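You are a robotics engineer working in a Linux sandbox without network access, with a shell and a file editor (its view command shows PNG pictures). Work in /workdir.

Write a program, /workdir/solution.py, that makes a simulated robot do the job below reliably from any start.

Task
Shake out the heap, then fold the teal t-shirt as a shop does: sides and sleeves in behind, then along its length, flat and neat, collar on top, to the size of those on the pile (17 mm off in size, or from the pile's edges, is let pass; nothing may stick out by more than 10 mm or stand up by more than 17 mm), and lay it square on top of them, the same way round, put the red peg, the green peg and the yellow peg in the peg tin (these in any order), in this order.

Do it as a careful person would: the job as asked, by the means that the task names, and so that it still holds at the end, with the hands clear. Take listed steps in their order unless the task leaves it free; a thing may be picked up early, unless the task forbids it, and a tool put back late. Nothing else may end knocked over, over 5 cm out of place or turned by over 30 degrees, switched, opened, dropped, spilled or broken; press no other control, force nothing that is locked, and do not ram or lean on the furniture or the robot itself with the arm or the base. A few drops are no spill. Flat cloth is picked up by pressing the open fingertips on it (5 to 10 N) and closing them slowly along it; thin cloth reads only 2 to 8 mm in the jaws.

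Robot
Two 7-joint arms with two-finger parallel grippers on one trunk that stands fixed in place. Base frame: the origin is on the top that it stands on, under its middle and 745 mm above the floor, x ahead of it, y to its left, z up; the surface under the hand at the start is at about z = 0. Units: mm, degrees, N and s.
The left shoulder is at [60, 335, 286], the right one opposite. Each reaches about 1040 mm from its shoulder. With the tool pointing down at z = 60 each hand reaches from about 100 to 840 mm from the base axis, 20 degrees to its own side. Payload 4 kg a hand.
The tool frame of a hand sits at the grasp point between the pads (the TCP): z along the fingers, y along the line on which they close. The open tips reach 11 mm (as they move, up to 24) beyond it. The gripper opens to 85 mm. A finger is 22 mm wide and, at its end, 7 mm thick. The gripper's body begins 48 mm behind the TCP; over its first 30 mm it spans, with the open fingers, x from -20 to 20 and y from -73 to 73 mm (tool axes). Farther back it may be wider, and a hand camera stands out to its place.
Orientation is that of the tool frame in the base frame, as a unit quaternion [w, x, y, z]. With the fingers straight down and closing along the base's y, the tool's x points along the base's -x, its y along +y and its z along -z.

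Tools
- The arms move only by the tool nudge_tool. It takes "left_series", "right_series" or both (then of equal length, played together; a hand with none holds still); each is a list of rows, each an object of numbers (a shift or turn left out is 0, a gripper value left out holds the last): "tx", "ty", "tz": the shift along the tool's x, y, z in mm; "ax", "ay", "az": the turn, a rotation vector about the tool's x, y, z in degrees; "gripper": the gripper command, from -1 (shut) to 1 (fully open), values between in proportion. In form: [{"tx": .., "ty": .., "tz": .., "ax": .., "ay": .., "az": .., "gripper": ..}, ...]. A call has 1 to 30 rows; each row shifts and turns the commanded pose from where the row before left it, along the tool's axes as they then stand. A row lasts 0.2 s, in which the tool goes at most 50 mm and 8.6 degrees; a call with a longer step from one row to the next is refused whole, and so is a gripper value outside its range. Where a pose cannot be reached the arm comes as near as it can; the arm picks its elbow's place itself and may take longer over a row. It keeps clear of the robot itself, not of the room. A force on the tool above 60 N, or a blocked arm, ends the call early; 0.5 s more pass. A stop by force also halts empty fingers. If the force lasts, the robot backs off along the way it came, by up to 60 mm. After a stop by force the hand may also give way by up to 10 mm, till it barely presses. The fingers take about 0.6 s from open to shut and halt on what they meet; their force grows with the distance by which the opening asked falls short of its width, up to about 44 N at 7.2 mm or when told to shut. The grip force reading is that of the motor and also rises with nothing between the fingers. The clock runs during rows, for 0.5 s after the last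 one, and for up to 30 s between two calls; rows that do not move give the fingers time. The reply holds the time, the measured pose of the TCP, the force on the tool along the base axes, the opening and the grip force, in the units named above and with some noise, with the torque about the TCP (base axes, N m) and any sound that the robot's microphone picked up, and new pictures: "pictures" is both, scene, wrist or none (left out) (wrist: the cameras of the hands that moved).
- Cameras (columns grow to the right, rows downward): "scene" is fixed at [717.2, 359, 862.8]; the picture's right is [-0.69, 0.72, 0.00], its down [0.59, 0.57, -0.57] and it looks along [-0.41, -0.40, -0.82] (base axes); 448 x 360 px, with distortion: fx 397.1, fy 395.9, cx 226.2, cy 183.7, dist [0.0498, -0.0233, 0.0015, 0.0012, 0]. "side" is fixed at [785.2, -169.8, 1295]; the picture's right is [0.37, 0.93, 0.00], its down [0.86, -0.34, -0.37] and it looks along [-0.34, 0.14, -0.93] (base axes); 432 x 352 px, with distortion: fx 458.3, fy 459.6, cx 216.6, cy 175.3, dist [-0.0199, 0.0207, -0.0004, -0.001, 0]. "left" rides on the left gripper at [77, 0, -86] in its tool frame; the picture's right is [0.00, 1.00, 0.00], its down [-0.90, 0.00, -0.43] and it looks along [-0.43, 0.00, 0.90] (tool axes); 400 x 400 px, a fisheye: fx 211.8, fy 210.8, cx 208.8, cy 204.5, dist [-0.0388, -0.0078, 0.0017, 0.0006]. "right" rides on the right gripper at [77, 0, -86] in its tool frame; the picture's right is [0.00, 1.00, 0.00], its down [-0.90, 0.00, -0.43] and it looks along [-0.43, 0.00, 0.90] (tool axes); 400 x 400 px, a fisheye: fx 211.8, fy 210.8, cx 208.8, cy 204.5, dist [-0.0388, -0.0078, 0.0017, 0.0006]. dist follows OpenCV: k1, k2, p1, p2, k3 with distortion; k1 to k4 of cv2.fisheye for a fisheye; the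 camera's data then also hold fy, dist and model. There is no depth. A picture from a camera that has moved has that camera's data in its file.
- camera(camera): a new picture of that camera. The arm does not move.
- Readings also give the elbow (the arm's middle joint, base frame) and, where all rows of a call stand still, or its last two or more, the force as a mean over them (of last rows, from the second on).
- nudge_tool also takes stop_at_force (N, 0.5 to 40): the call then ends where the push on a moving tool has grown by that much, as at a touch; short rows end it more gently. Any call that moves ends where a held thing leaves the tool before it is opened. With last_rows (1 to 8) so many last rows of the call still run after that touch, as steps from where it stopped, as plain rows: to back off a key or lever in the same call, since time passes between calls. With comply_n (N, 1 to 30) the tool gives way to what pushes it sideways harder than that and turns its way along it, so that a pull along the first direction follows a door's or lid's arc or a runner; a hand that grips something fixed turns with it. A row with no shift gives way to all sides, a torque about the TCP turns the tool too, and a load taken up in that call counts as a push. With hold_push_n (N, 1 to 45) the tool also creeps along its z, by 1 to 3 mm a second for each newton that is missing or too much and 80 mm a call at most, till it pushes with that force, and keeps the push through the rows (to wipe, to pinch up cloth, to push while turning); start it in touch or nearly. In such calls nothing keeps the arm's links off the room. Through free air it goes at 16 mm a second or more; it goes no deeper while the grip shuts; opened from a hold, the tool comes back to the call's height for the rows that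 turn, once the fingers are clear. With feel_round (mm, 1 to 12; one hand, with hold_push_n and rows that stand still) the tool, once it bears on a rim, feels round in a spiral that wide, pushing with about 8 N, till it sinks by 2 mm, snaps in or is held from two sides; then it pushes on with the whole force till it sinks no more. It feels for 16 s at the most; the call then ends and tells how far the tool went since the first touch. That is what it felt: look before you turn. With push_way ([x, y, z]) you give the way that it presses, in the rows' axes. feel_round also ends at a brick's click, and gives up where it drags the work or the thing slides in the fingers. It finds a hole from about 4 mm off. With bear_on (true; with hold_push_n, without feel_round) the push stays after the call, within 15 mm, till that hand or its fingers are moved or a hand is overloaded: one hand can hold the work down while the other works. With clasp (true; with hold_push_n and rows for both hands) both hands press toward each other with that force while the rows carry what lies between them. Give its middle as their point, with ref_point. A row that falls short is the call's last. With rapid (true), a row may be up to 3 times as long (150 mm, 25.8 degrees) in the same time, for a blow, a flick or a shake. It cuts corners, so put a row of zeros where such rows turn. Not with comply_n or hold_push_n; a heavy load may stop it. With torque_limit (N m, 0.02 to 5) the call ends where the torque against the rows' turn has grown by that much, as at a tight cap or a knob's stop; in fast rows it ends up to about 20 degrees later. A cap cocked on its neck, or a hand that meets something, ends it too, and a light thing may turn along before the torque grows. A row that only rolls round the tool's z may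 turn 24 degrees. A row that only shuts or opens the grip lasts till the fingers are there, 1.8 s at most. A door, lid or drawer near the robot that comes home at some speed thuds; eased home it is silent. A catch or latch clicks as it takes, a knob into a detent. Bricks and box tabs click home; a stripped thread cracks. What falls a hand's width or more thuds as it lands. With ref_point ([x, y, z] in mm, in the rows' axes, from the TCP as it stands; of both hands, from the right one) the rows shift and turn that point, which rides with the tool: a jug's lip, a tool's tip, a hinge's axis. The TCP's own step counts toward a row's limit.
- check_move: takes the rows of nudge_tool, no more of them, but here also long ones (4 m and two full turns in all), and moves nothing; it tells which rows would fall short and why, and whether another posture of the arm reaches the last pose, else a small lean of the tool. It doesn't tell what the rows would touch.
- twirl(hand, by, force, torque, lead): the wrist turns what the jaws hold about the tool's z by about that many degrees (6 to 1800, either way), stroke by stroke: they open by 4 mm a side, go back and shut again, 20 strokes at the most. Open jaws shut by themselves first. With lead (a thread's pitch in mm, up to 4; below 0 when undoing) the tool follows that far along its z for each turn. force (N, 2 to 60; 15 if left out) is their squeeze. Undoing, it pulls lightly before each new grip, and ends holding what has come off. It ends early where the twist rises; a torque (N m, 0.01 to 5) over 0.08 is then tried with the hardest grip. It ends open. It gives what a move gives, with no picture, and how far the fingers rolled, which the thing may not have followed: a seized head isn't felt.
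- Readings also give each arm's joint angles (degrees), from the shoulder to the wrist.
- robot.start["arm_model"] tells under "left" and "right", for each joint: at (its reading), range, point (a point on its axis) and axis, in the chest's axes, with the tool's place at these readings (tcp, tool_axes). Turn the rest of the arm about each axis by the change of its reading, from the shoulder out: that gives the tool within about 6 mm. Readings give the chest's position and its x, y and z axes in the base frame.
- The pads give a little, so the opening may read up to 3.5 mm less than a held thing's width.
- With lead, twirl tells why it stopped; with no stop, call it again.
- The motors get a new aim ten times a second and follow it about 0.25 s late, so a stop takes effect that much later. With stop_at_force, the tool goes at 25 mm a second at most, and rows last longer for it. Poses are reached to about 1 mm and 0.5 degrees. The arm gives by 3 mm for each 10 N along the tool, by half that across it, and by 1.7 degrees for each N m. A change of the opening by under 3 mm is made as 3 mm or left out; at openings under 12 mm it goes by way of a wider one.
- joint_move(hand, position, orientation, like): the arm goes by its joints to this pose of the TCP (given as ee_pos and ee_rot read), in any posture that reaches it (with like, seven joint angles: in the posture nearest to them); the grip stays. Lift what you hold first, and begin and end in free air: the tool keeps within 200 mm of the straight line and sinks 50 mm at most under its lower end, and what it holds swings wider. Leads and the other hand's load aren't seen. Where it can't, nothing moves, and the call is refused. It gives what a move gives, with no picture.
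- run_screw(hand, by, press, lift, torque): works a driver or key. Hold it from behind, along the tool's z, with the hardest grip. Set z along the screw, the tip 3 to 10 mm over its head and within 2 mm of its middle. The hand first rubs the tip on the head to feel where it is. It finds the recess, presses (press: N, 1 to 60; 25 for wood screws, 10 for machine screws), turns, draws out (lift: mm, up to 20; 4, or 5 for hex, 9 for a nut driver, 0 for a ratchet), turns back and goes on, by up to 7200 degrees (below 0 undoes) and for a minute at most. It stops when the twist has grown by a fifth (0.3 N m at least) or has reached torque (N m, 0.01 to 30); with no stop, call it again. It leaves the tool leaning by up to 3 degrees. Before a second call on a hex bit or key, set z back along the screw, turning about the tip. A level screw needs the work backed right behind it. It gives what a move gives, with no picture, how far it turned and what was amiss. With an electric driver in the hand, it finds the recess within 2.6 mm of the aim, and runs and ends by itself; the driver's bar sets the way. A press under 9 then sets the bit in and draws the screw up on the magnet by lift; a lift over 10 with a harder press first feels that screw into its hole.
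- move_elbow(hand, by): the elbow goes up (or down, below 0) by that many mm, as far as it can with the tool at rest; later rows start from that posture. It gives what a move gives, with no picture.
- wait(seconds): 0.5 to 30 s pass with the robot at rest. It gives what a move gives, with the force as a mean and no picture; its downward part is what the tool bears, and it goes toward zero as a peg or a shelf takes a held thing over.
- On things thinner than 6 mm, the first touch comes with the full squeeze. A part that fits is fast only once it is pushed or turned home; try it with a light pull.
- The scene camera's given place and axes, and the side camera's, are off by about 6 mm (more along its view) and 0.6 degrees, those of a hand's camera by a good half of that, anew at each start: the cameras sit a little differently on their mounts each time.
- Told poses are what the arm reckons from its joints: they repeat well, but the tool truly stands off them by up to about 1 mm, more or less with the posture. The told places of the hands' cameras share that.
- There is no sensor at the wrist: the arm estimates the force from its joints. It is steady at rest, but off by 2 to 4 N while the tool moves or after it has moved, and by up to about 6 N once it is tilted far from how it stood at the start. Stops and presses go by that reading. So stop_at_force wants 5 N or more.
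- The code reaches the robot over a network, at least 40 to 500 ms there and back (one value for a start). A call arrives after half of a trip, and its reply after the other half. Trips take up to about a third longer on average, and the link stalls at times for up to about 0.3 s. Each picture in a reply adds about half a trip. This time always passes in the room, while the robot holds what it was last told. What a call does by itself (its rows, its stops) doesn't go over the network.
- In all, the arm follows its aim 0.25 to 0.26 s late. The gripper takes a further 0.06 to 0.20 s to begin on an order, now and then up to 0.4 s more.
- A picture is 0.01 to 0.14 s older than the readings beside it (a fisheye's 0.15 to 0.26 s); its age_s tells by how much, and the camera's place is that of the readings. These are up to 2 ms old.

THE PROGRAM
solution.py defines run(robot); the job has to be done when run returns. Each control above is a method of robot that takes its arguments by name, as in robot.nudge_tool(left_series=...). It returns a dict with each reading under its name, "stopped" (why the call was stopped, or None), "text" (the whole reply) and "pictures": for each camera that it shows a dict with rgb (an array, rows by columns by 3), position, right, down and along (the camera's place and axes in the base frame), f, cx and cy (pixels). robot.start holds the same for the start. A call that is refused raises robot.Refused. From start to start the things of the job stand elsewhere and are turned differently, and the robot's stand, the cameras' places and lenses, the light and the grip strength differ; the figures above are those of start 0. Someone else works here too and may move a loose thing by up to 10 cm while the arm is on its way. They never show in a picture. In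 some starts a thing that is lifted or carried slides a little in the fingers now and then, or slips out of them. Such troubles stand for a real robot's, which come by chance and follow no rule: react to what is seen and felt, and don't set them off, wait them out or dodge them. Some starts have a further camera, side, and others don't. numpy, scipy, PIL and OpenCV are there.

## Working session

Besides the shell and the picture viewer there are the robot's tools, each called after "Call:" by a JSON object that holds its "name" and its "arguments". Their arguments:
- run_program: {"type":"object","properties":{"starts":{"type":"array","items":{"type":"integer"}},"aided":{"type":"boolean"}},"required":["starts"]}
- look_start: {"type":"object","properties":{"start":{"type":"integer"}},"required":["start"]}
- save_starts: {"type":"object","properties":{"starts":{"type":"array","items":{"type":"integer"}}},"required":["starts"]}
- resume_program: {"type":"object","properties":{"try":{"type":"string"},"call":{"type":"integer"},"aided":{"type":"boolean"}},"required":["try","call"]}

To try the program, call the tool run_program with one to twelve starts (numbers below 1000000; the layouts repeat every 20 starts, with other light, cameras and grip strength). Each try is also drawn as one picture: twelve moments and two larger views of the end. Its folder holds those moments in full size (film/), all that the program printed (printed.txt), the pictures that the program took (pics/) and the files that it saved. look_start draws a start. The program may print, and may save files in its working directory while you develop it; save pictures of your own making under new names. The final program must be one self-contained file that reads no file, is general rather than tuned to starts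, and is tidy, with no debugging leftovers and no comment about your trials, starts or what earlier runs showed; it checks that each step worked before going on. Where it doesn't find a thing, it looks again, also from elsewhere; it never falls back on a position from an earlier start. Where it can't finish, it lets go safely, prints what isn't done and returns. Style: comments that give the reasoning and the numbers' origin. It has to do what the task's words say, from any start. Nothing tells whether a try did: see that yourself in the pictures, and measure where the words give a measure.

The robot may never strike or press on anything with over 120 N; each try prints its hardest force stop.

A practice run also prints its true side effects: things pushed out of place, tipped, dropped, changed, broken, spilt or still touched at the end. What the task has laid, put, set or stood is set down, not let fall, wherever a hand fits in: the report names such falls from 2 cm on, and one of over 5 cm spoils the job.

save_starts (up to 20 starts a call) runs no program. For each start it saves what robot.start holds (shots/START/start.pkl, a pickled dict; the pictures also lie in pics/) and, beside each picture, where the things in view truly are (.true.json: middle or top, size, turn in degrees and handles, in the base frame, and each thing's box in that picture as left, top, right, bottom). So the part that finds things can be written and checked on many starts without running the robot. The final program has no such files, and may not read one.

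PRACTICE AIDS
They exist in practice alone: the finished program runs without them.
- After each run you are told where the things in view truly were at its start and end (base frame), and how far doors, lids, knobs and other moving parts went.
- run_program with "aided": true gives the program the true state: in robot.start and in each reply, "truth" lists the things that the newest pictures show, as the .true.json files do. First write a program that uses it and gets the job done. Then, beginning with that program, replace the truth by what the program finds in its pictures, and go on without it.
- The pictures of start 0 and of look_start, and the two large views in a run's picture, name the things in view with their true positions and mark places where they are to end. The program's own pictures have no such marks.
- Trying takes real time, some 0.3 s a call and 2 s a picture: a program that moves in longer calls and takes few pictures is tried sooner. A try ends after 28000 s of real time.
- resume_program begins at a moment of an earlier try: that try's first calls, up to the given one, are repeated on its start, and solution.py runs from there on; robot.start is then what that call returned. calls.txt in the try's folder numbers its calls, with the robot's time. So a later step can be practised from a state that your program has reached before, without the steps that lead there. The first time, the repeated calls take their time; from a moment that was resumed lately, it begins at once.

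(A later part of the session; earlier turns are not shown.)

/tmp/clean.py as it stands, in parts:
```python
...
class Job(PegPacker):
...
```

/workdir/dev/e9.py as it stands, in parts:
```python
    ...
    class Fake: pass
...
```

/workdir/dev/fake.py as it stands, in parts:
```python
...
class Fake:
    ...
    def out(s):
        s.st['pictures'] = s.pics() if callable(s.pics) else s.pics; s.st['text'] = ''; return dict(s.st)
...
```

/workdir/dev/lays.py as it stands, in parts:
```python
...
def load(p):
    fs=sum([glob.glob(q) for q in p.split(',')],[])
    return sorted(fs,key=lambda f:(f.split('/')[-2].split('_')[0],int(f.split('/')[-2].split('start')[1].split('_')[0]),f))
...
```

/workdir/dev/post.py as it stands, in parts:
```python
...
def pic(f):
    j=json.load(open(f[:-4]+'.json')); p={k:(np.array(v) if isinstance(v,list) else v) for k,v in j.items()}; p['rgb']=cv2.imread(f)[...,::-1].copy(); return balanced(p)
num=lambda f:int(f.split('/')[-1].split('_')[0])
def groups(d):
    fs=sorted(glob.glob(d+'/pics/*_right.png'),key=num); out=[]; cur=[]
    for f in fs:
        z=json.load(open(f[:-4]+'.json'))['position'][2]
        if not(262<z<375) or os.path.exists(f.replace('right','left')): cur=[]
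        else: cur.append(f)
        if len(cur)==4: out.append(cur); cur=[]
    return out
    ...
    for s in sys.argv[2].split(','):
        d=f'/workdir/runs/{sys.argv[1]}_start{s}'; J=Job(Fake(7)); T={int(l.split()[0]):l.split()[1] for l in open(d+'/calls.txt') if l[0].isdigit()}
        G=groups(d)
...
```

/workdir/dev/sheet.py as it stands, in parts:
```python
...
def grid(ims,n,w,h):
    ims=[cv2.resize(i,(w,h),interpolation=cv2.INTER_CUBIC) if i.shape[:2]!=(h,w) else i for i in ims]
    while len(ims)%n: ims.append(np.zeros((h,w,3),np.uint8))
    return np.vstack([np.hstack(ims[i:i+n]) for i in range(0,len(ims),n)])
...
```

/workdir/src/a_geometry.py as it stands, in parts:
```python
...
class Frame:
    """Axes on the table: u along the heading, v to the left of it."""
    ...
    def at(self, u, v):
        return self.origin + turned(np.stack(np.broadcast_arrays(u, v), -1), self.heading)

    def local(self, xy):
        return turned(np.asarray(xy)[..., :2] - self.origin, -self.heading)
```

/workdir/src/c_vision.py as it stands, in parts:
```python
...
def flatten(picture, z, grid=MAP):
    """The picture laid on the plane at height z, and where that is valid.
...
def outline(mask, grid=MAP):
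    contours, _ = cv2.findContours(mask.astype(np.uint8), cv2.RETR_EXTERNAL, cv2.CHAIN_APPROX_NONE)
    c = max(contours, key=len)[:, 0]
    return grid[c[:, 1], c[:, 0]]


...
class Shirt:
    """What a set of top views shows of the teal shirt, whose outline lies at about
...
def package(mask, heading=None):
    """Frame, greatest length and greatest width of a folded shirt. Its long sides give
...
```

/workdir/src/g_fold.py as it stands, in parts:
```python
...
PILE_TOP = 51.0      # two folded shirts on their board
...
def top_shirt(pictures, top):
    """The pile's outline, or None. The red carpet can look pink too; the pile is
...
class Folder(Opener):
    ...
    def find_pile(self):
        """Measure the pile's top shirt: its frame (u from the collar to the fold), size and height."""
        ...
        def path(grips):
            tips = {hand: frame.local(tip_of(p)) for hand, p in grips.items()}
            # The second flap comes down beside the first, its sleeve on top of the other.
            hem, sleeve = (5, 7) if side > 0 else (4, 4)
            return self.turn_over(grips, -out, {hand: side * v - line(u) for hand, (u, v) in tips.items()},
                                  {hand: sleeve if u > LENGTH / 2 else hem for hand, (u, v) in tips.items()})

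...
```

View /workdir/view/a.png

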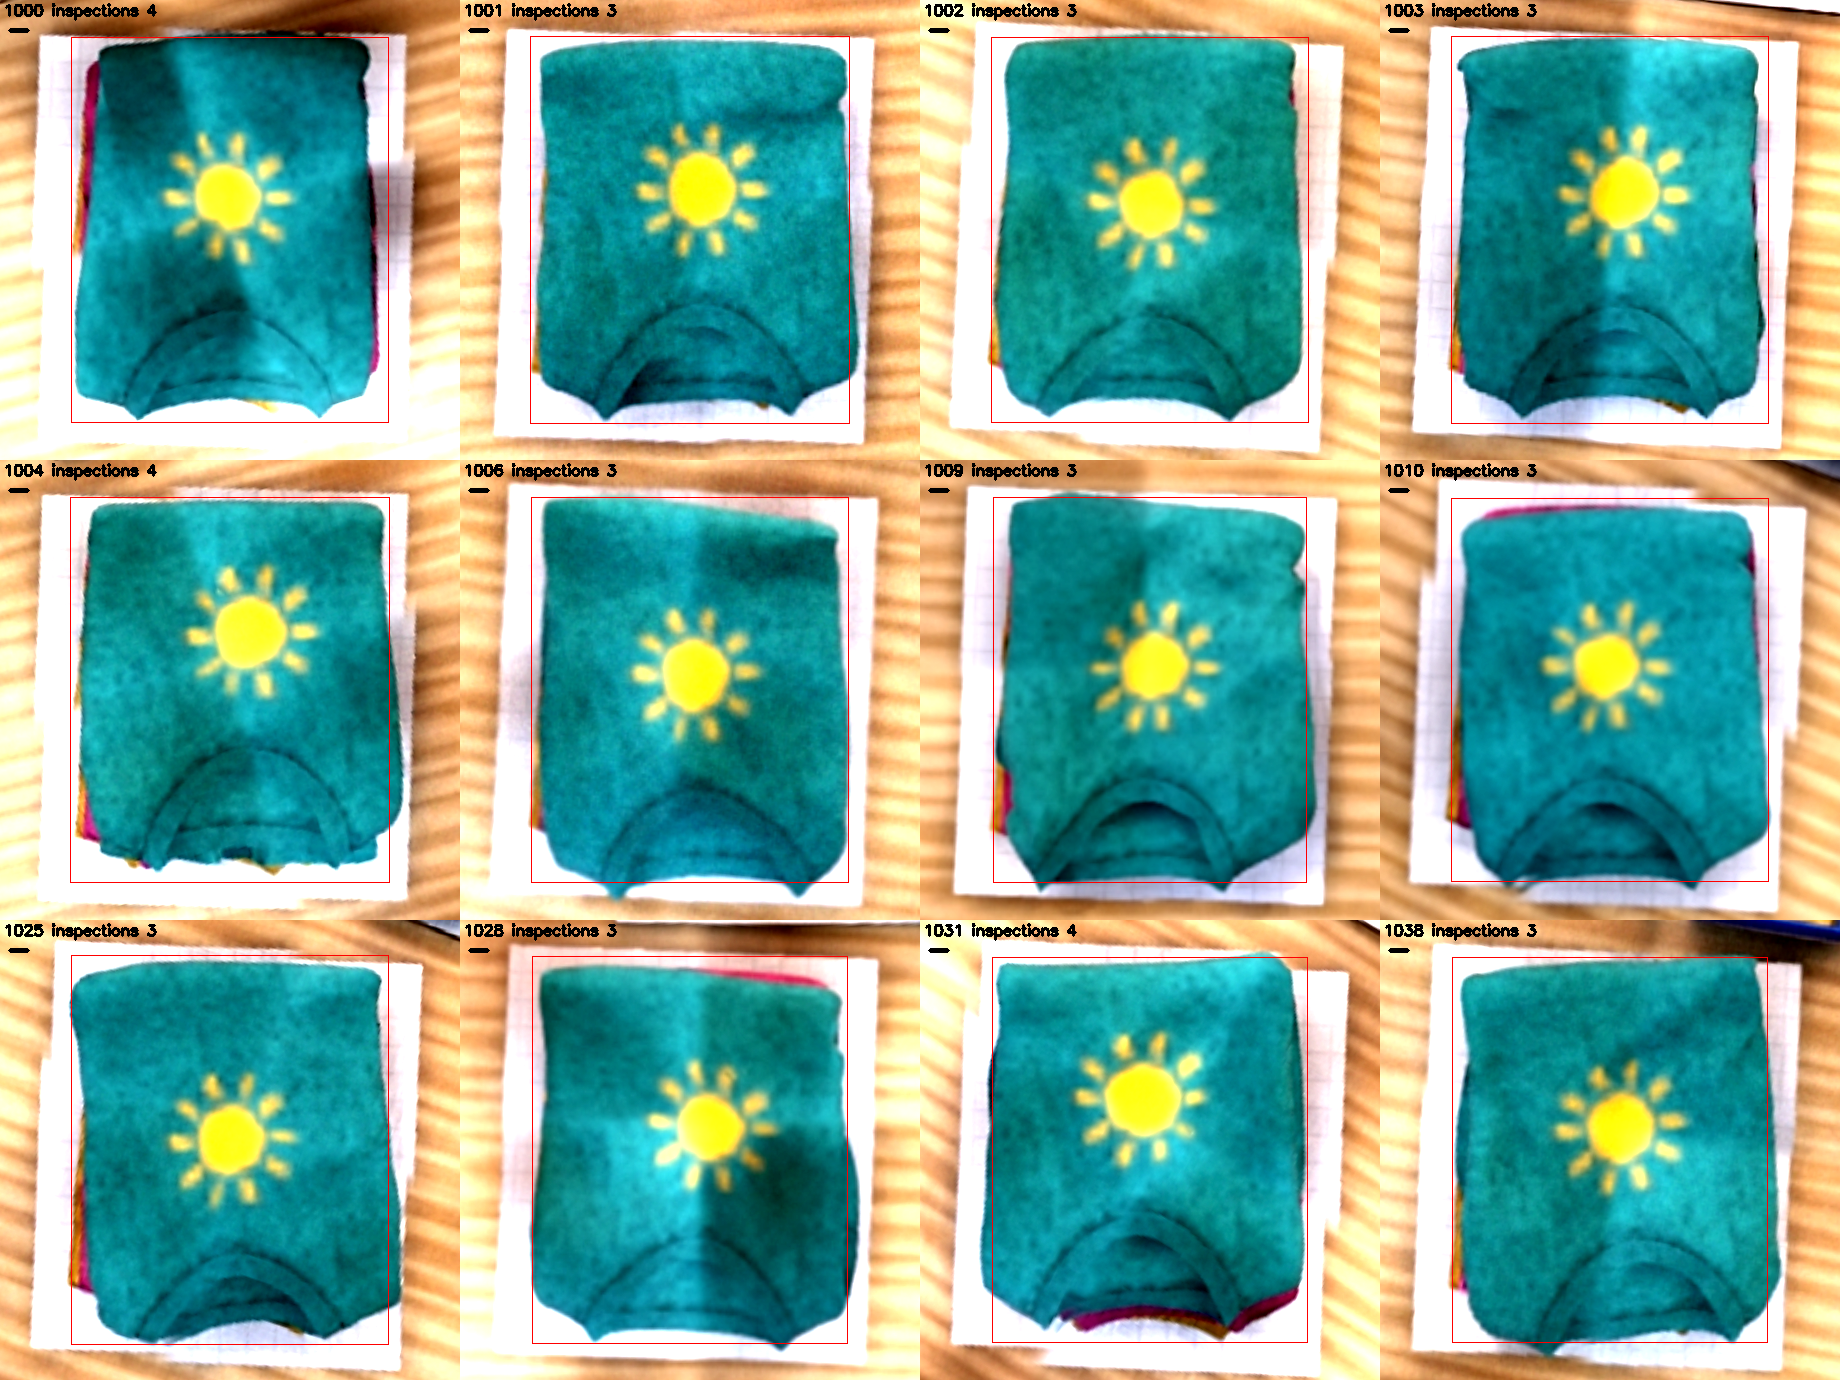

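View /workdir/view/post017.png

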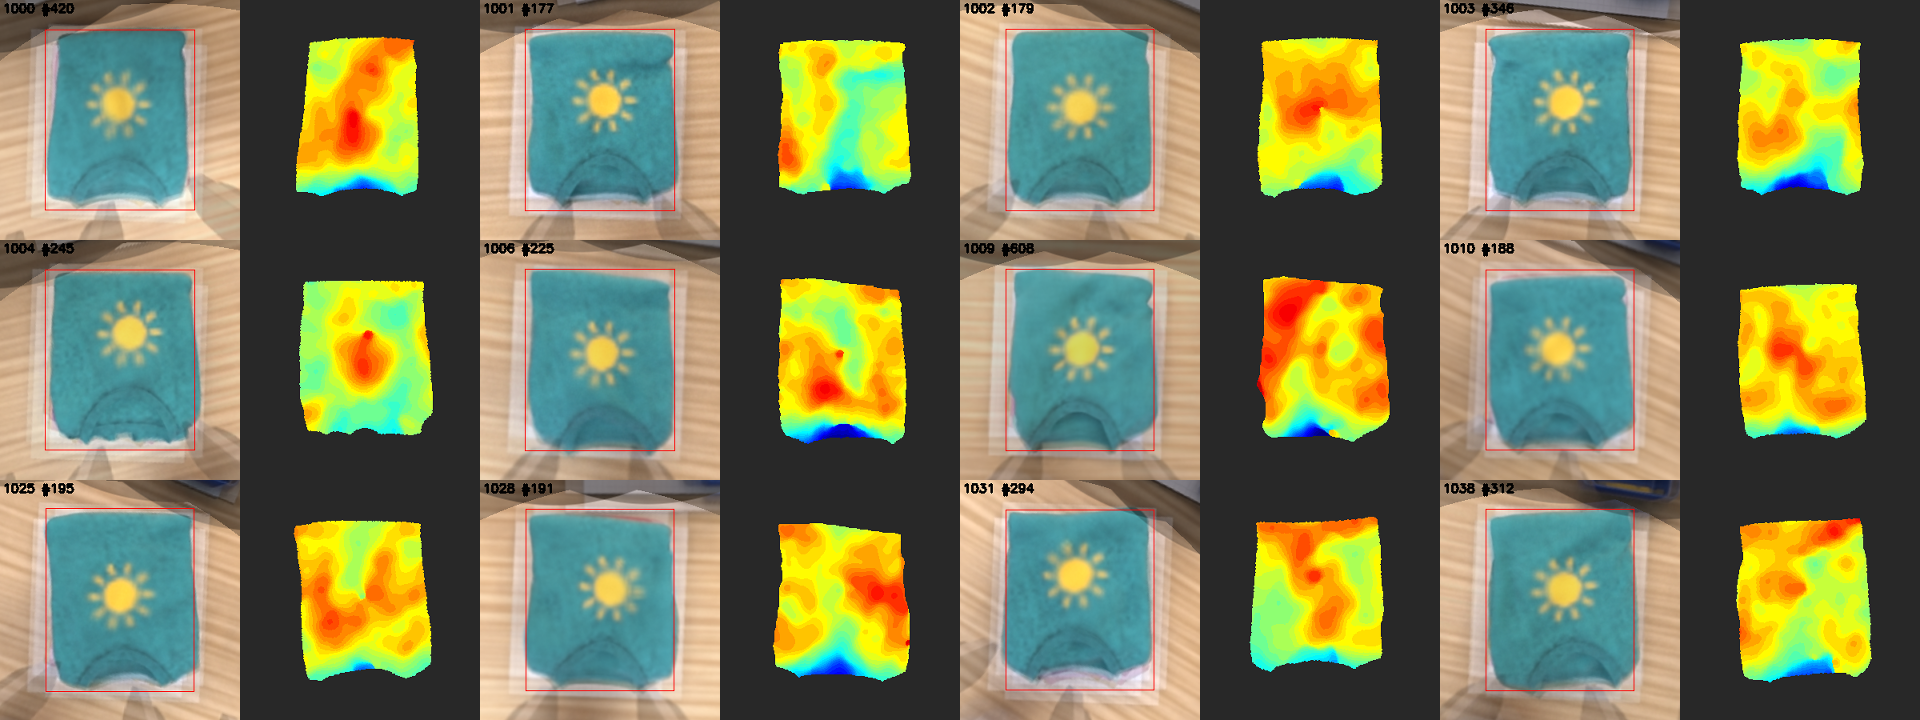

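```bash
cd /workdir; d=runs/017_start1004; ls $d $d/pics | head -30; ls $d/pics | tail -45 | grep png | tr '\n' ' '; echo; tail -95 $d/calls.txt | cut -c1-220
```

```text
runs/017_start1004:
calls.txt
film
film.png
pics
printed.txt
solution.py

runs/017_start1004/pics:
000_left.json
000_left.png
000_right.json
000_right.png
000_scene.json
000_scene.png
000_side.json
000_side.png
006_left.json
006_left.png
006_right.json
006_right.png
007_left.json
007_left.png
007_right.json
007_right.png
009_left.json
009_left.png
009_right.json
009_right.png
010_left.json
196_right.png 202_right.png 203_right.png 204_right.png 210_right.png 211_right.png 212_right.png 218_right.png 219_right.png 220_right.png 225_right.png 227_right.png 228_right.png 229_right.png 230_right.png 235_right.png 237_right.png 238_right.png 243_right.png 245_right.png 246_right.png 247_right.png 248_right.png 
114 328.5 s nudge_tool
115 330.5 s nudge_tool
116 332.5 s nudge_tool
117 334.6 s nudge_tool
118 336.7 s nudge_tool
119 340.8 s nudge_tool
120 343.1 s nudge_tool
121 345.6 s nudge_tool
122 349.4 s nudge_tool
123 351.9 s nudge_tool
124 354.9 s nudge_tool
125 356.9 s nudge_tool
126 358.4 s nudge_tool
127 360.4 s nudge_tool
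128 362.1 s nudge_tool
129 365.8 s nudge_tool
130 367.9 s nudge_tool
131 369.6 s nudge_tool
132 373.8 s nudge_tool
133 376.3 s nudge_tool
134 379.5 s nudge_tool
135 381.2 s nudge_tool
136 382.7 s nudge_tool
137 385.1 s nudge_tool
138 386.8 s nudge_tool
139 390.0 s nudge_tool
140 392.1 s nudge_tool
141 393.8 s nudge_tool
142 398.3 s nudge_tool
143 402.1 s nudge_tool
144 405.0 s nudge_tool
145 408.4 s nudge_tool
146 410.4 s nudge_tool
147 412.5 s nudge_tool
148 415.6 s nudge_tool
149 420.1 s nudge_tool
150 422.4 s nudge_tool
151 425.4 s nudge_tool
152 427.4 s nudge_tool
153 428.7 s nudge_tool
154 431.4 s nudge_tool
155 433.1 s nudge_tool
156 437.0 s nudge_tool
157 438.9 s nudge_tool
158 440.7 s nudge_tool
159 445.1 s nudge_tool
160 448.8 s nudge_tool
161 451.9 s nudge_tool
162 455.2 s nudge_tool
163 457.1 s nudge_tool
164 459.2 s nudge_tool
165 462.3 s nudge_tool
166 466.8 s nudge_tool
167 470.5 s nudge_tool
168 473.4 s nudge_tool
169 476.7 s nudge_tool
170 478.7 s nudge_tool
171 480.6 s nudge_tool
172 483.7 s nudge_tool
173 488.1 s nudge_tool
174 491.8 s nudge_tool
175 494.7 s nudge_tool
176 498.1 s nudge_tool
177 500.0 s nudge_tool
178 502.1 s nudge_tool
179 505.2 s nudge_tool
180 509.6 s nudge_tool
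181 513.3 s nudge_tool
182 516.2 s nudge_tool
183 519.5 s nudge_tool
184 521.3 s nudge_tool
185 523.3 s nudge_tool
186 526.5 s nudge_tool
187 530.9 s nudge_tool
188 534.1 s nudge_tool
189 538.1 s nudge_tool
190 541.4 s nudge_tool
191 545.8 s nudge_tool
192 549.9 s nudge_tool
193 551.8 s nudge_tool
194 553.8 s nudge_tool
195 557.8 s nudge_tool
196 562.5 s nudge_tool
197 566.4 s nudge_tool
198 569.0 s nudge_tool
199 570.4 s nudge_tool
200 572.3 s nudge_tool
201 574.3 s nudge_tool
202 576.2 s nudge_tool
203 579.5 s nudge_tool
204 582.2 s nudge_tool
205 584.3 s nudge_tool
206 586.3 s nudge_tool
207 588.4 s nudge_tool
208 592.7 s nudge_tool
```

View /workdir/runs/017_start1004/film.png

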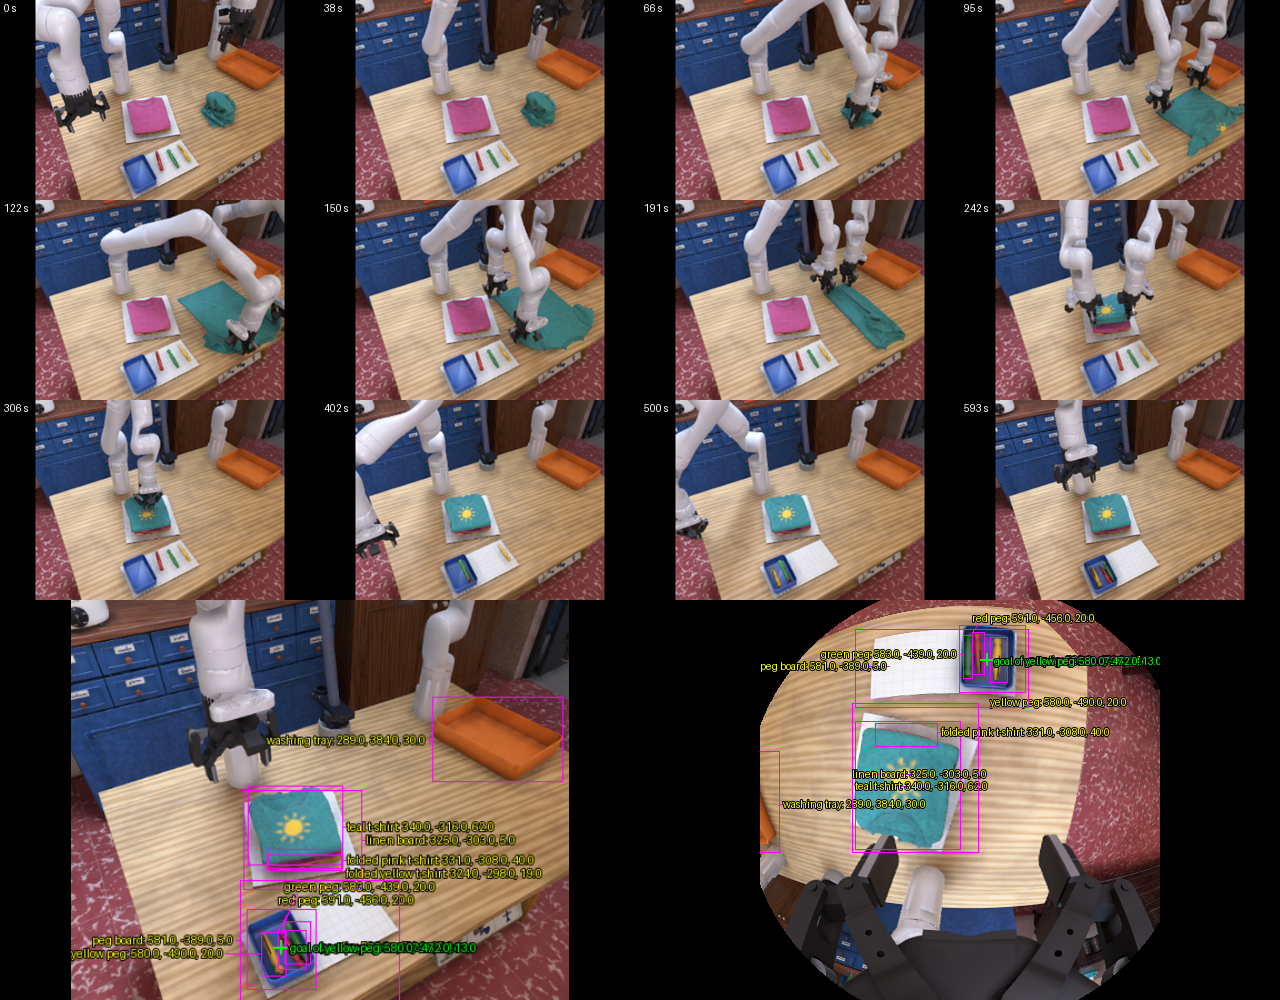

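```bash
cd /workdir; cat dev/seq.py; python3 - <<'E'
import cv2,glob,json,numpy as np
d='runs/017_start1004/pics/'
fs=[f for f in sorted(glob.glob(d+'*_right.png')) if 145<=int(f.split('/')[-1][:3])<=243]
ims=[]
for f in fs:
    im=cv2.imread(f); j=json.load(open(f[:-4]+'.json'))
    im=cv2.resize(im,(260,260)); cv2.putText(im,f.split('/')[-1][:3]+' '+str([int(x) for x in j['position']]),(3,14),0,0.45,(255,255,255),1); ims.append(im)
while len(ims)%7: ims.append(0*ims[0])
cv2.imwrite('view/a.png',np.vstack([np.hstack(ims[i:i+7]) for i in range(0,len(ims),7)]))
print(len(fs))
E
```

```text
"""seq.py run start from to cols width: the two-hand looks of a clean run"""
import sys
sys.path[:0]=['/workdir/dev']
from post import *
d=f'/workdir/runs/{sys.argv[1]}_start{sys.argv[2]}'; ims=[]
for f in sorted(glob.glob(d+'/pics/*_left.png'),key=num):
    if not int(sys.argv[3])<=num(f)<=int(sys.argv[4]) or not os.path.exists(f.replace('left','right')): continue
    P=[pic(f),pic(f.replace('left','right'))]; yc=(P[0]['position'][1]+P[1]['position'][1])/2; sh=Shirt(P)
    (a,va),(b,vb)=sh.views; w=np.clip((MAP[...,1]-yc)/60+.5,0.001,.999)*va; w2=(1-w)*vb+1e-6
    im=((a*w[...,None]+b*w2[...,None])/(w+w2)[...,None]).astype(np.uint8)[...,::-1].copy()
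    j=int((yc-MAP_Y[0])/CELL); im=im[45:345,max(0,j-165):max(0,j-165)+330].copy(); t=str(num(f))
    if sh.area>15000:
        hem,wd,miss=sh.hem(); fr,F=sh.spread_out(hem); t+=f' m{miss:.0f} '+' '.join(f'{k[:2]}{v:.0f}' for k,v in F.items() if v>FLAT[k])+f' t{sh.tucked(fr):.0f}'
    cv2.putText(im,t,(3,15),0,0.5,(0,0,0),3); cv2.putText(im,t,(3,15),0,0.5,(0,255,255),1); ims.append(im)
w=int(sys.argv[6]); cv2.imwrite('/workdir/view/a.png',grid(ims,int(sys.argv[5]),w,int(w*300/330)))
38
```

View /workdir/view/a.png

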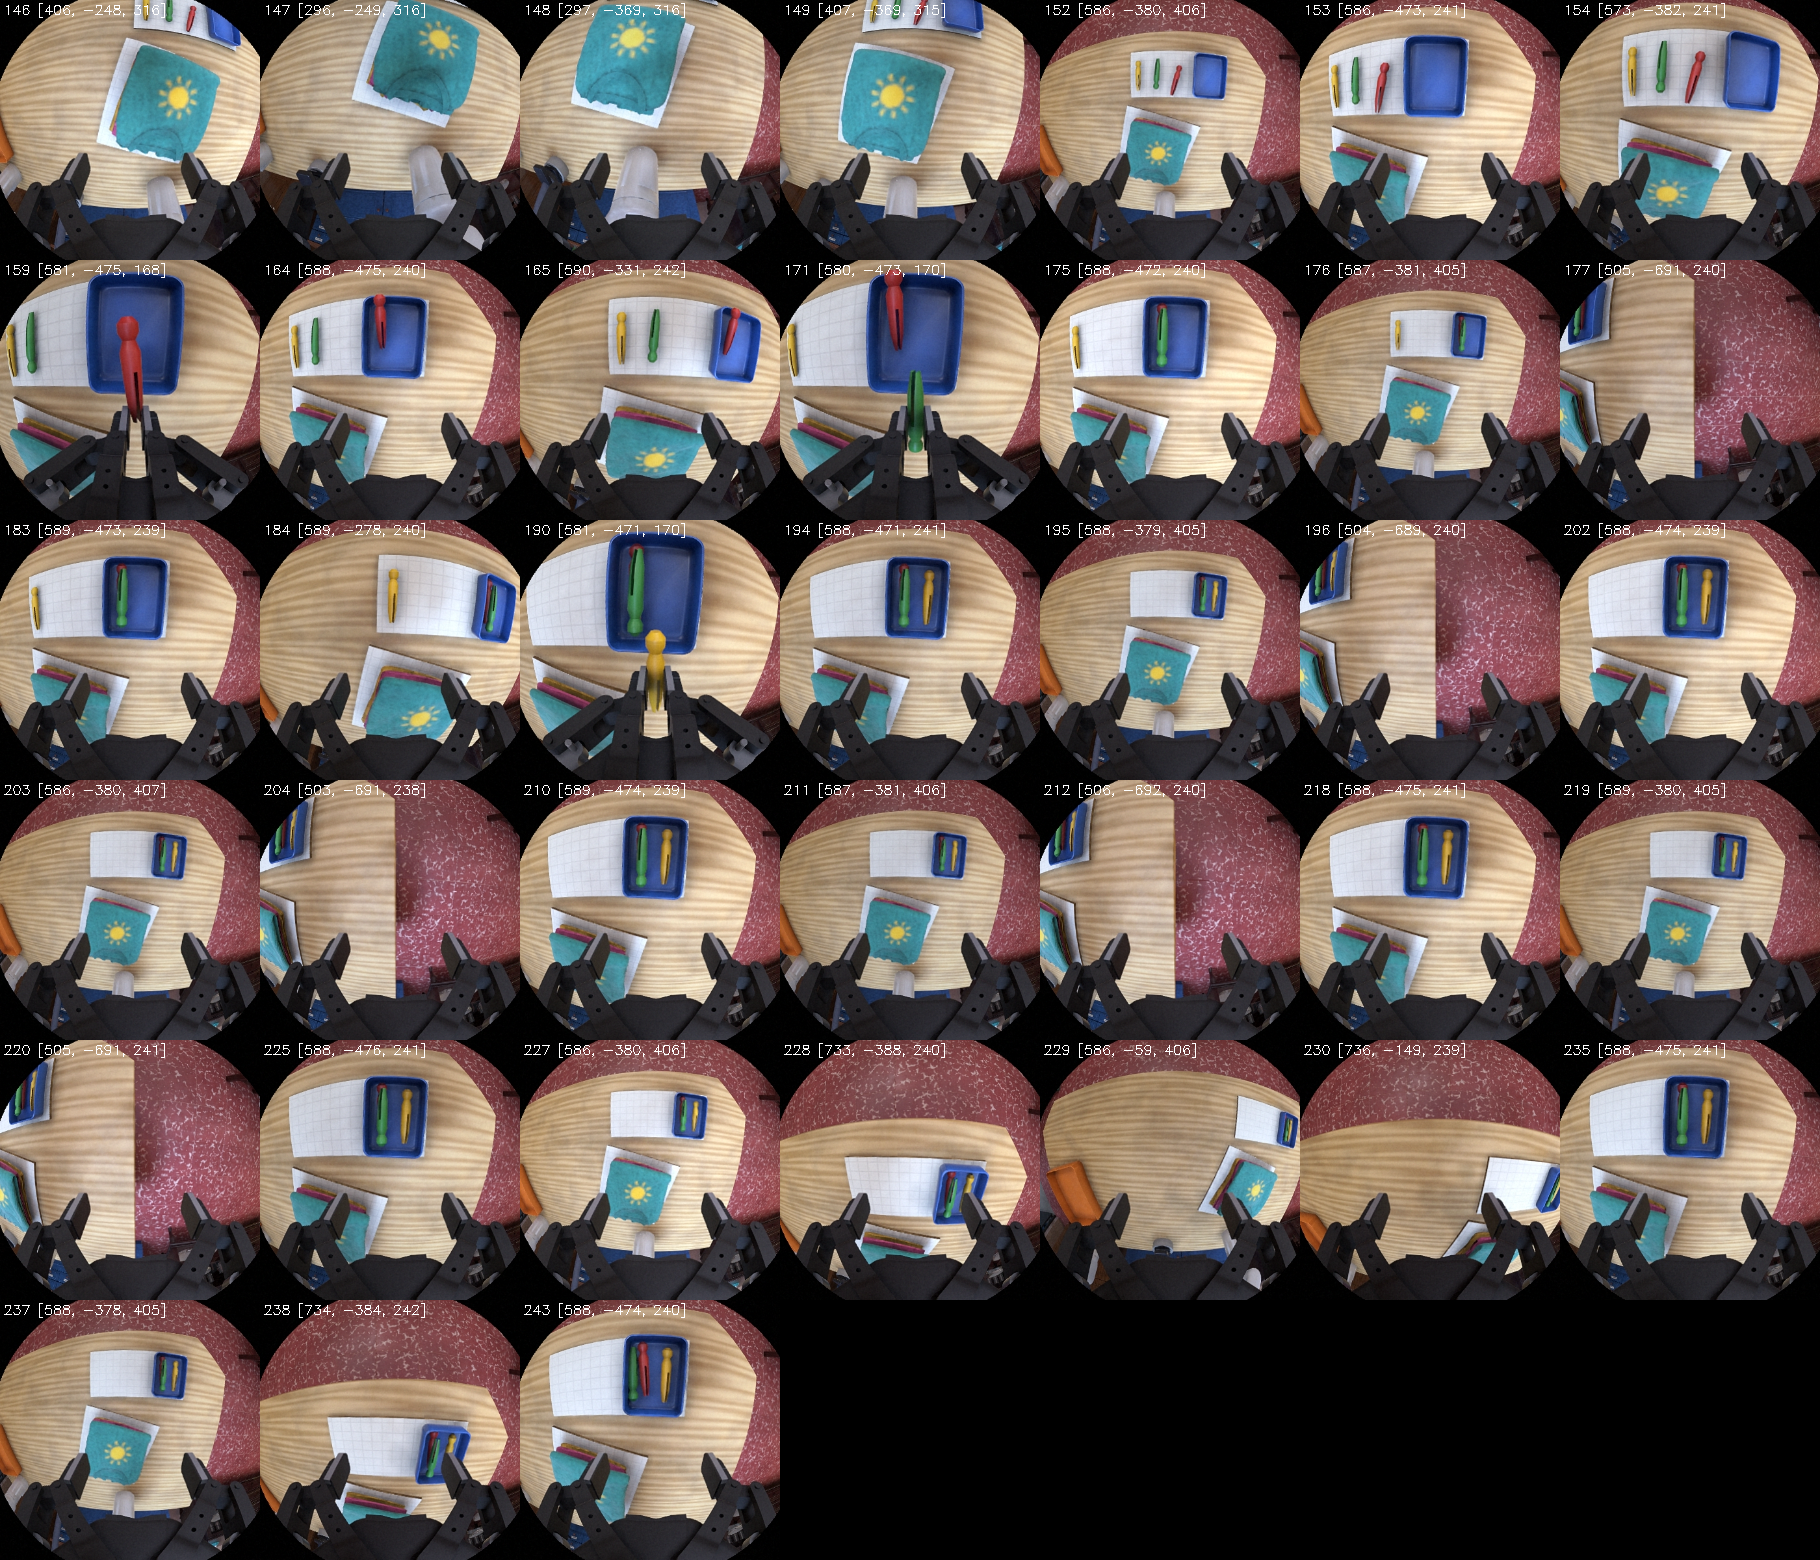

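```bash
cd /workdir; cat > dev/pegseq.py <<'E'
"""pegseq.py run starts: right-hand pictures of the peg stage"""
import sys
sys.path[:0]=['/workdir/dev']
from post import *
ims=[]
for s in sys.argv[2].split(','):
    d=f'/workdir/runs/{sys.argv[1]}_start{s}'; G=groups(d)
    a,b=num(G[-2][-1]),num(G[-1][0])
    for f in sorted(glob.glob(d+'/pics/*_right.png'),key=num):
        j=json.load(open(f[:-4]+'.json'))
        if a<num(f)<b and j['position'][2]<300:
            im=cv2.resize(cv2.imread(f)[20:300,60:340],(190,190)); cv2.putText(im,f'{s} {num(f)}',(3,14),0,0.45,(0,0,0),2); ims.append(im)
cv2.imwrite('/workdir/view/a.png',grid(ims,10,190,190))
E
python3 dev/pegseq.py 017 1002,1006,1025,1031; cp view/a.png view/b.png; python3 dev/seq.py 017 1004 55 130 5 360
```

```text
(no output)
```

View /workdir/view/b.png

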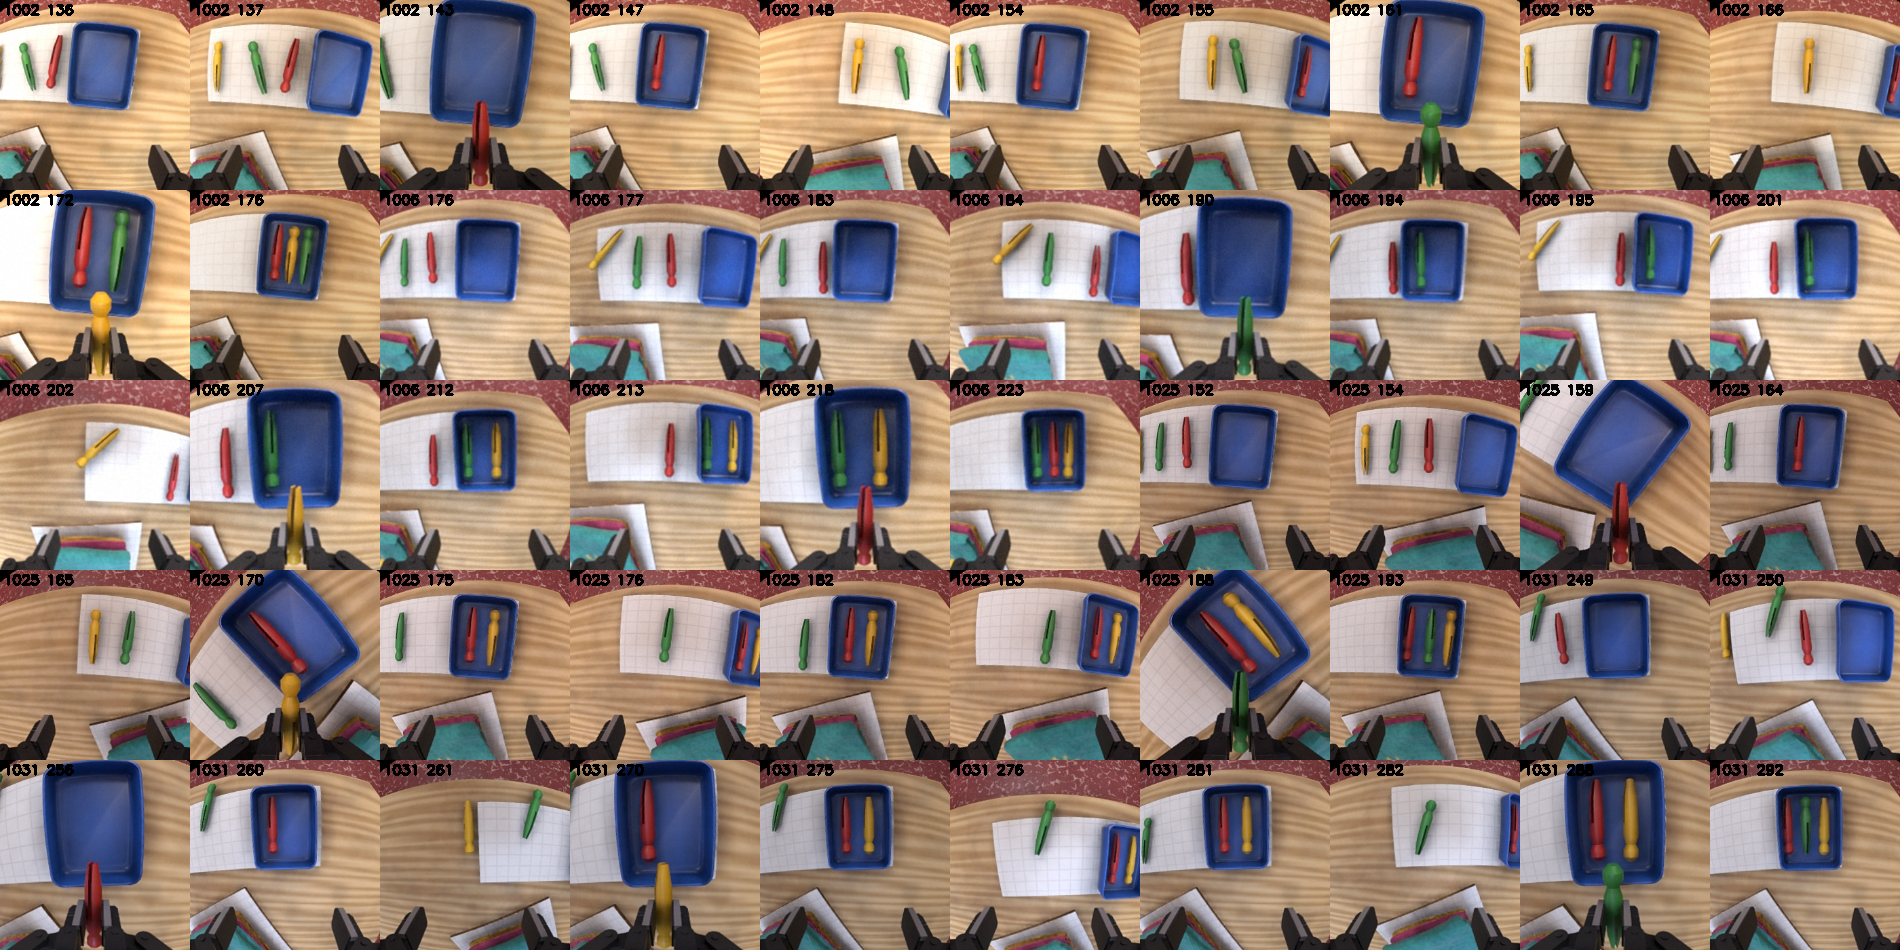

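View /workdir/view/a.png

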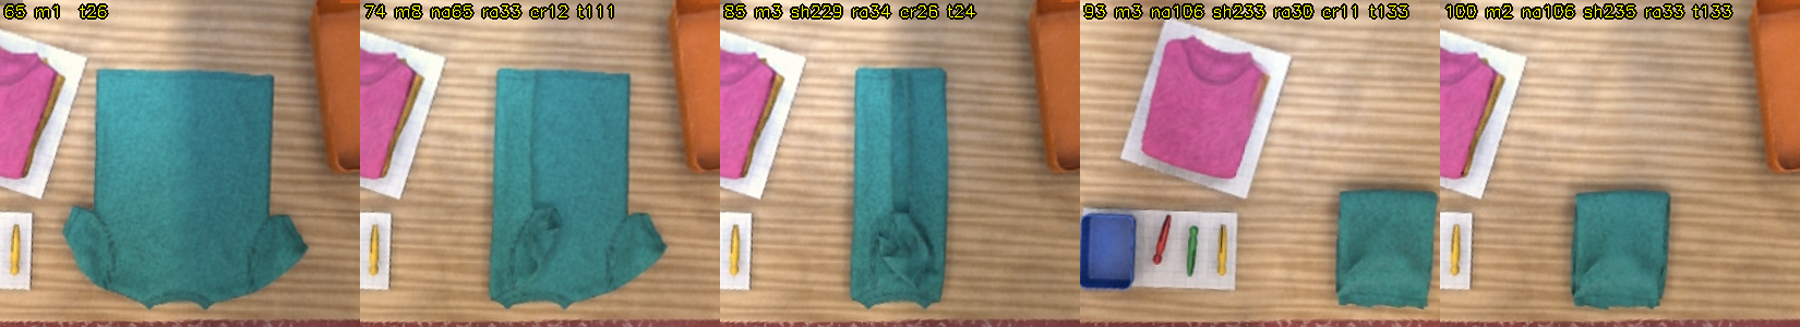

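```bash
cd /workdir; ls runs | grep -E "^01[5-7]" | tr '\n' ' '; cat > dev/hemoff.py <<'E'
import sys
sys.path[:0]=['/workdir/dev']
from post import *
true={'1000':13,'1001':11,'1002':18,'1003':10,'1004':-11,'1006':37,'1009':47,'1010':25,'1025':24,'1028':18,'1031':12,'1038':35}
ims=[]
for run in sys.argv[1].split(','):
  for d in sorted(glob.glob(f'/workdir/runs/{run}_start*')):
    s=d.split('start')[-1]; last=None; strip=None; out=[]
    for f in sorted(glob.glob(d+'/pics/*_left.png'),key=num)[4:]:
        if not os.path.exists(f.replace('left','right')): continue
        P=[pic(f),pic(f.replace('left','right'))]; sh=Shirt(P,15)
        if not 30000<sh.area<85000 or sh.chest_up: continue
        try:
            fr,l,w=package(sh.mask,0)
        except Exception as e: continue
        if l>380 and 160<w<215: strip=package(Shirt(P,8).mask,0)[1]; last=None
        if l<260 and 160<w<215 and strip: last=(num(f),strip,l,w,P,fr,sh)
        if last and (not out or out[-1][1]!=strip): out.append(last)
        elif last: out[-1]=last
    for i,(n,strip,l,w,P,fr,sh) in enumerate(out):
        print(run,s,n,f'strip {strip:.0f} package {l:.0f}x{w:.0f}',true.get(s) if i==len(out)-1 and run=='017' else '',flush=True)
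        U,Vv=np.meshgrid(np.linspace(-130,130,220),np.linspace(-120,120,200),indexing='ij'); gr=fr.at(U,Vv)
        im=np.mean([flatten(p,15,gr)[0] for p in P],0); g=np.median(im[60:160,60:140,1]); im=np.clip((im-g*0.45)*150/(g*0.55),0,255).astype(np.uint8)[...,::-1].copy()
        cv2.putText(im,f'{s} {l:.0f} {true.get(s) if i==len(out)-1 and run=="017" else ""}',(3,15),0,0.5,(0,0,0),2); ims.append(im)
cv2.imwrite('/workdir/view/a.png',grid(ims,9,200,220))
E
timeout 550 python3 dev/hemoff.py 017,015
```

```text
015_start1005 015_start1007 015_start1008 015_start1011 015_start1012 015_start1013 015_start1014 015_start1015 015_start1016 015_start1017 015_start1018 015_start1019 016_start120 016_start121 016_start122 016_start123 016_start124 016_start126 016_start128 016_start129 016_start130 016_start131 016_start134 016_start138 017_start1000 017_start1001 017_start1002 017_start1003 017_start1004 017_start1006 017_start1009 017_start1010 017_start1025 017_start1028 017_start1031 017_start1038 017 1000 330 strip 427 package 208x167 13
017 1001 101 strip 444 package 213x186 11
017 1002 96 strip 434 package 213x181 18
017 1003 144 strip 444 package 216x193 
017 1003 276 strip 443 package 213x180 10
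017 1004 100 strip 439 package 213x179 -11
017 1006 137 strip 431 package 203x182 37
017 1009 121 strip 442 package 251x206 
017 1009 534 strip 435 package 219x183 47
017 1010 111 strip 436 package 212x180 25
017 1025 113 strip 437 package 216x184 24
017 1028 116 strip 439 package 212x185 18
017 1031 107 strip 435 package 213x180 
017 1031 200 strip 433 package 209x183 12
017 1038 97 strip 441 package 215x178 
017 1038 241 strip 433 package 219x184 35
015 1005 102 strip 431 package 218x181 
015 1007 123 strip 436 package 210x180 
015 1008 107 strip 438 package 215x181 
015 1008 314 strip 441 package 216x181 
015 1008 496 strip 451 package 224x181 
015 1008 739 strip 433 package 213x185 
015 1011 107 strip 440 package 217x196 
015 1011 222 strip 433 package 222x190 
015 1012 117 strip 429 package 221x192 
015 1013 118 strip 425 package 224x196 
015 1014 96 strip 440 package 215x178 
015 1015 148 strip 432 package 210x192 
015 1015 296 strip 437 package 204x179 
015 1016 94 strip 435 package 212x180 
015 1017 102 strip 433 package 214x183 
015 1018 91 strip 438 package 213x179 
015 1019 126 strip 430 package 217x190 
```

View /workdir/view/a.png

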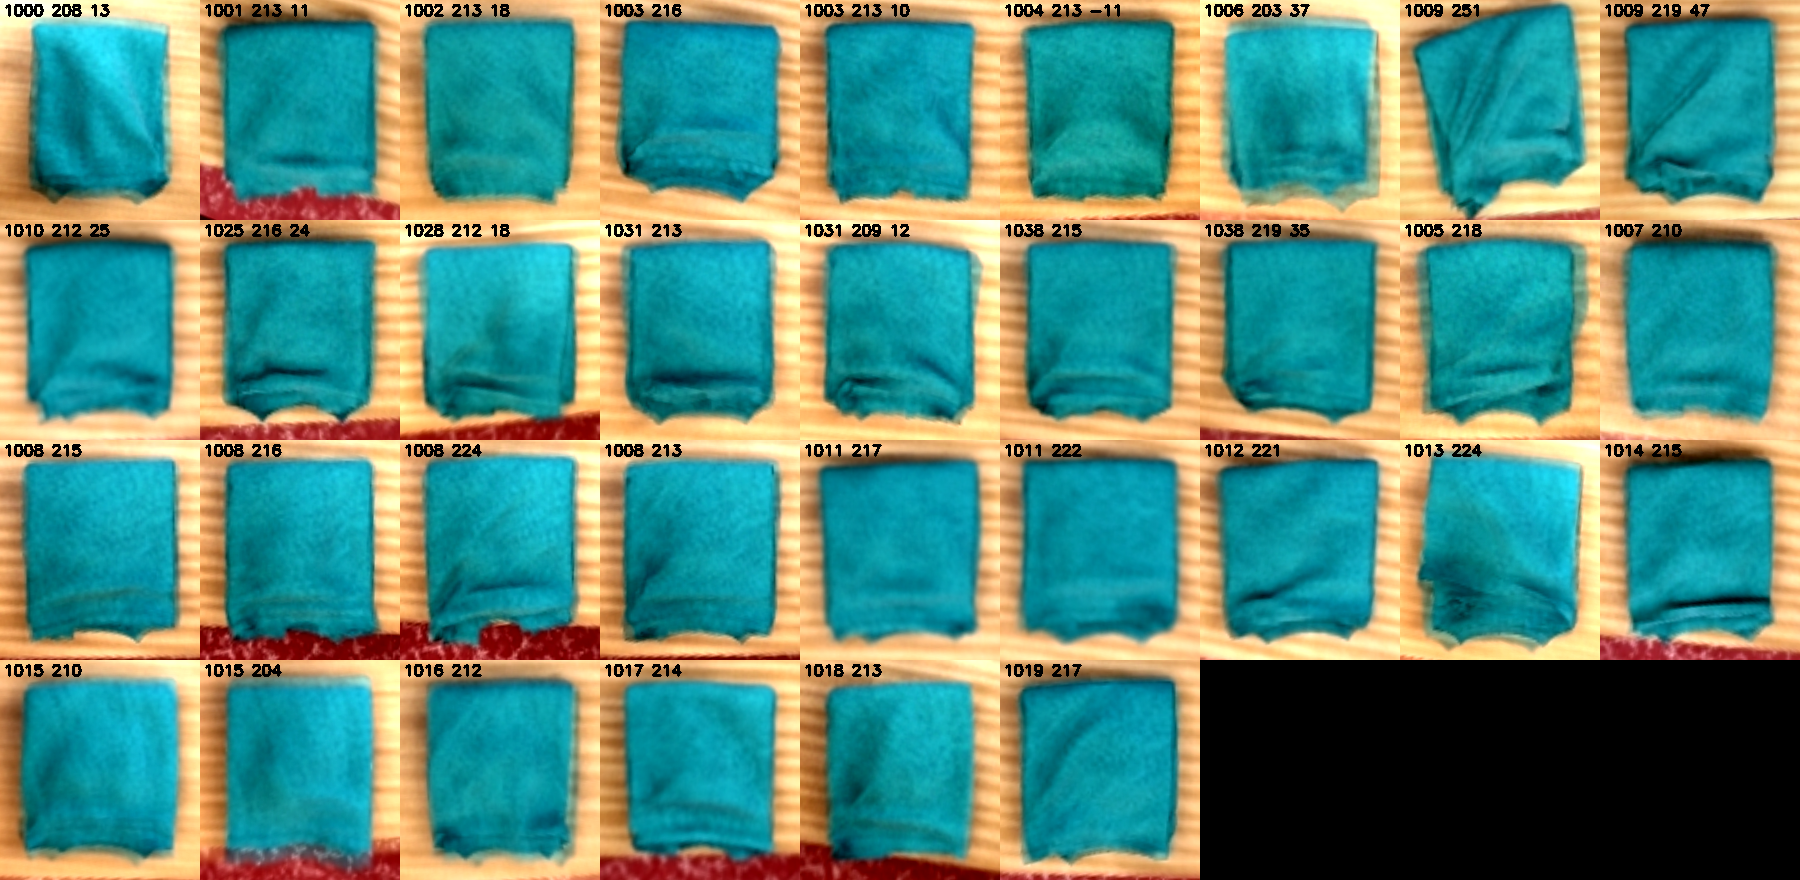

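```bash
cd /workdir; cat > dev/collar.py <<'E'
"""collar.py runs: the collar end of every inspection"""
import sys,pickle
sys.path[:0]=['/workdir/dev']
from post import *
from multiprocessing import Pool
def one(d):
    out=[]; J=Job(Fake(7)); s=d.split('start')[-1]
    for g in groups(d):
        P=[pic(f) for f in g]; J.views_round=lambda xy:P; m=top_shirt(P,PILE_TOP)
        if m is not None and m.sum()*4>30000:
            J.look=lambda y:setattr(J,'pictures',P); J.find_pile(); continue
        if J.pile is None: continue
        sh=Shirt(P,J.top+12,0.07)
        if sh.area<25000 or not sh.chest_up: continue
        out.append(dict(name=f'{d.split("/")[-1][1:3]}/{s}#{num(g[0])}',files=g,origin=J.pile.origin,heading=J.pile.heading,top=J.top,length=J.length,width=J.width))
    return out
if __name__=='__main__':
    ds=[d for r in sys.argv[1].split(',') for d in sorted(glob.glob(f'/workdir/runs/{r}_start*'))]
    with Pool(8) as p: R=sum(p.map(one,ds),[])
    pickle.dump(R,open('/workdir/view/insp.pkl','wb')); print(len(R))
E
nproc; OMP_NUM_THREADS=1 timeout 550 python3 dev/collar.py 017,016,015; cat > dev/collar2.py <<'E'
import sys,pickle
sys.path[:0]=['/workdir/dev']
from post import *
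R=pickle.load(open('/workdir/view/insp.pkl','rb')); ims=[]; seen=set()
def cut(mask,frame,width):
    u,v=frame.local(outline(mask)).T
    return [u[abs(side*v-(width/2-16))<5].min()-u[side*v>0].min() for side in (1,-1)], u[abs(v)<35].min()-u.min()
for r in R:
    P=[pic(f) for f in r['files']]; pile=Frame(r['origin'],r['heading']); sh=Shirt(P,r['top']+12,0.07)
    fr,l,w=package(sh.mask,pile.heading); c,n=cut(sh.mask,fr,w)
    key=(r['name'].split('#')[0],tuple((fr.origin/6).round()))
    if key in seen: continue
    seen.add(key)
    U,Vv=np.meshgrid(np.linspace(-55,-130,85),np.linspace(110,-110,250),indexing='ij'); gr=fr.at(U,Vv)
    wt=np.array([np.exp(-np.linalg.norm(gr-p['position'][:2],axis=-1)/4) for p in P]); wt/=wt.sum(0)
    im=sum(flatten(p,r['top']+12,gr)[0]*x[...,None] for p,x in zip(P,wt)); g=np.median(im[0:30,60:190,1])
    im=np.clip((im-g*0.45)*150/(g*0.55),0,255).astype(np.uint8)[...,::-1].copy()
    cv2.putText(im,f"{r['name']} {c[0]:.0f} {c[1]:.0f} n{n:.0f}",(3,13),0,0.48,(255,255,255),1); ims.append(im)
cv2.imwrite('/workdir/view/a.png',grid(ims,7,250,85)); print(len(ims))
E
timeout 500 python3 dev/collar2.py
```

```text
2
146
75
```

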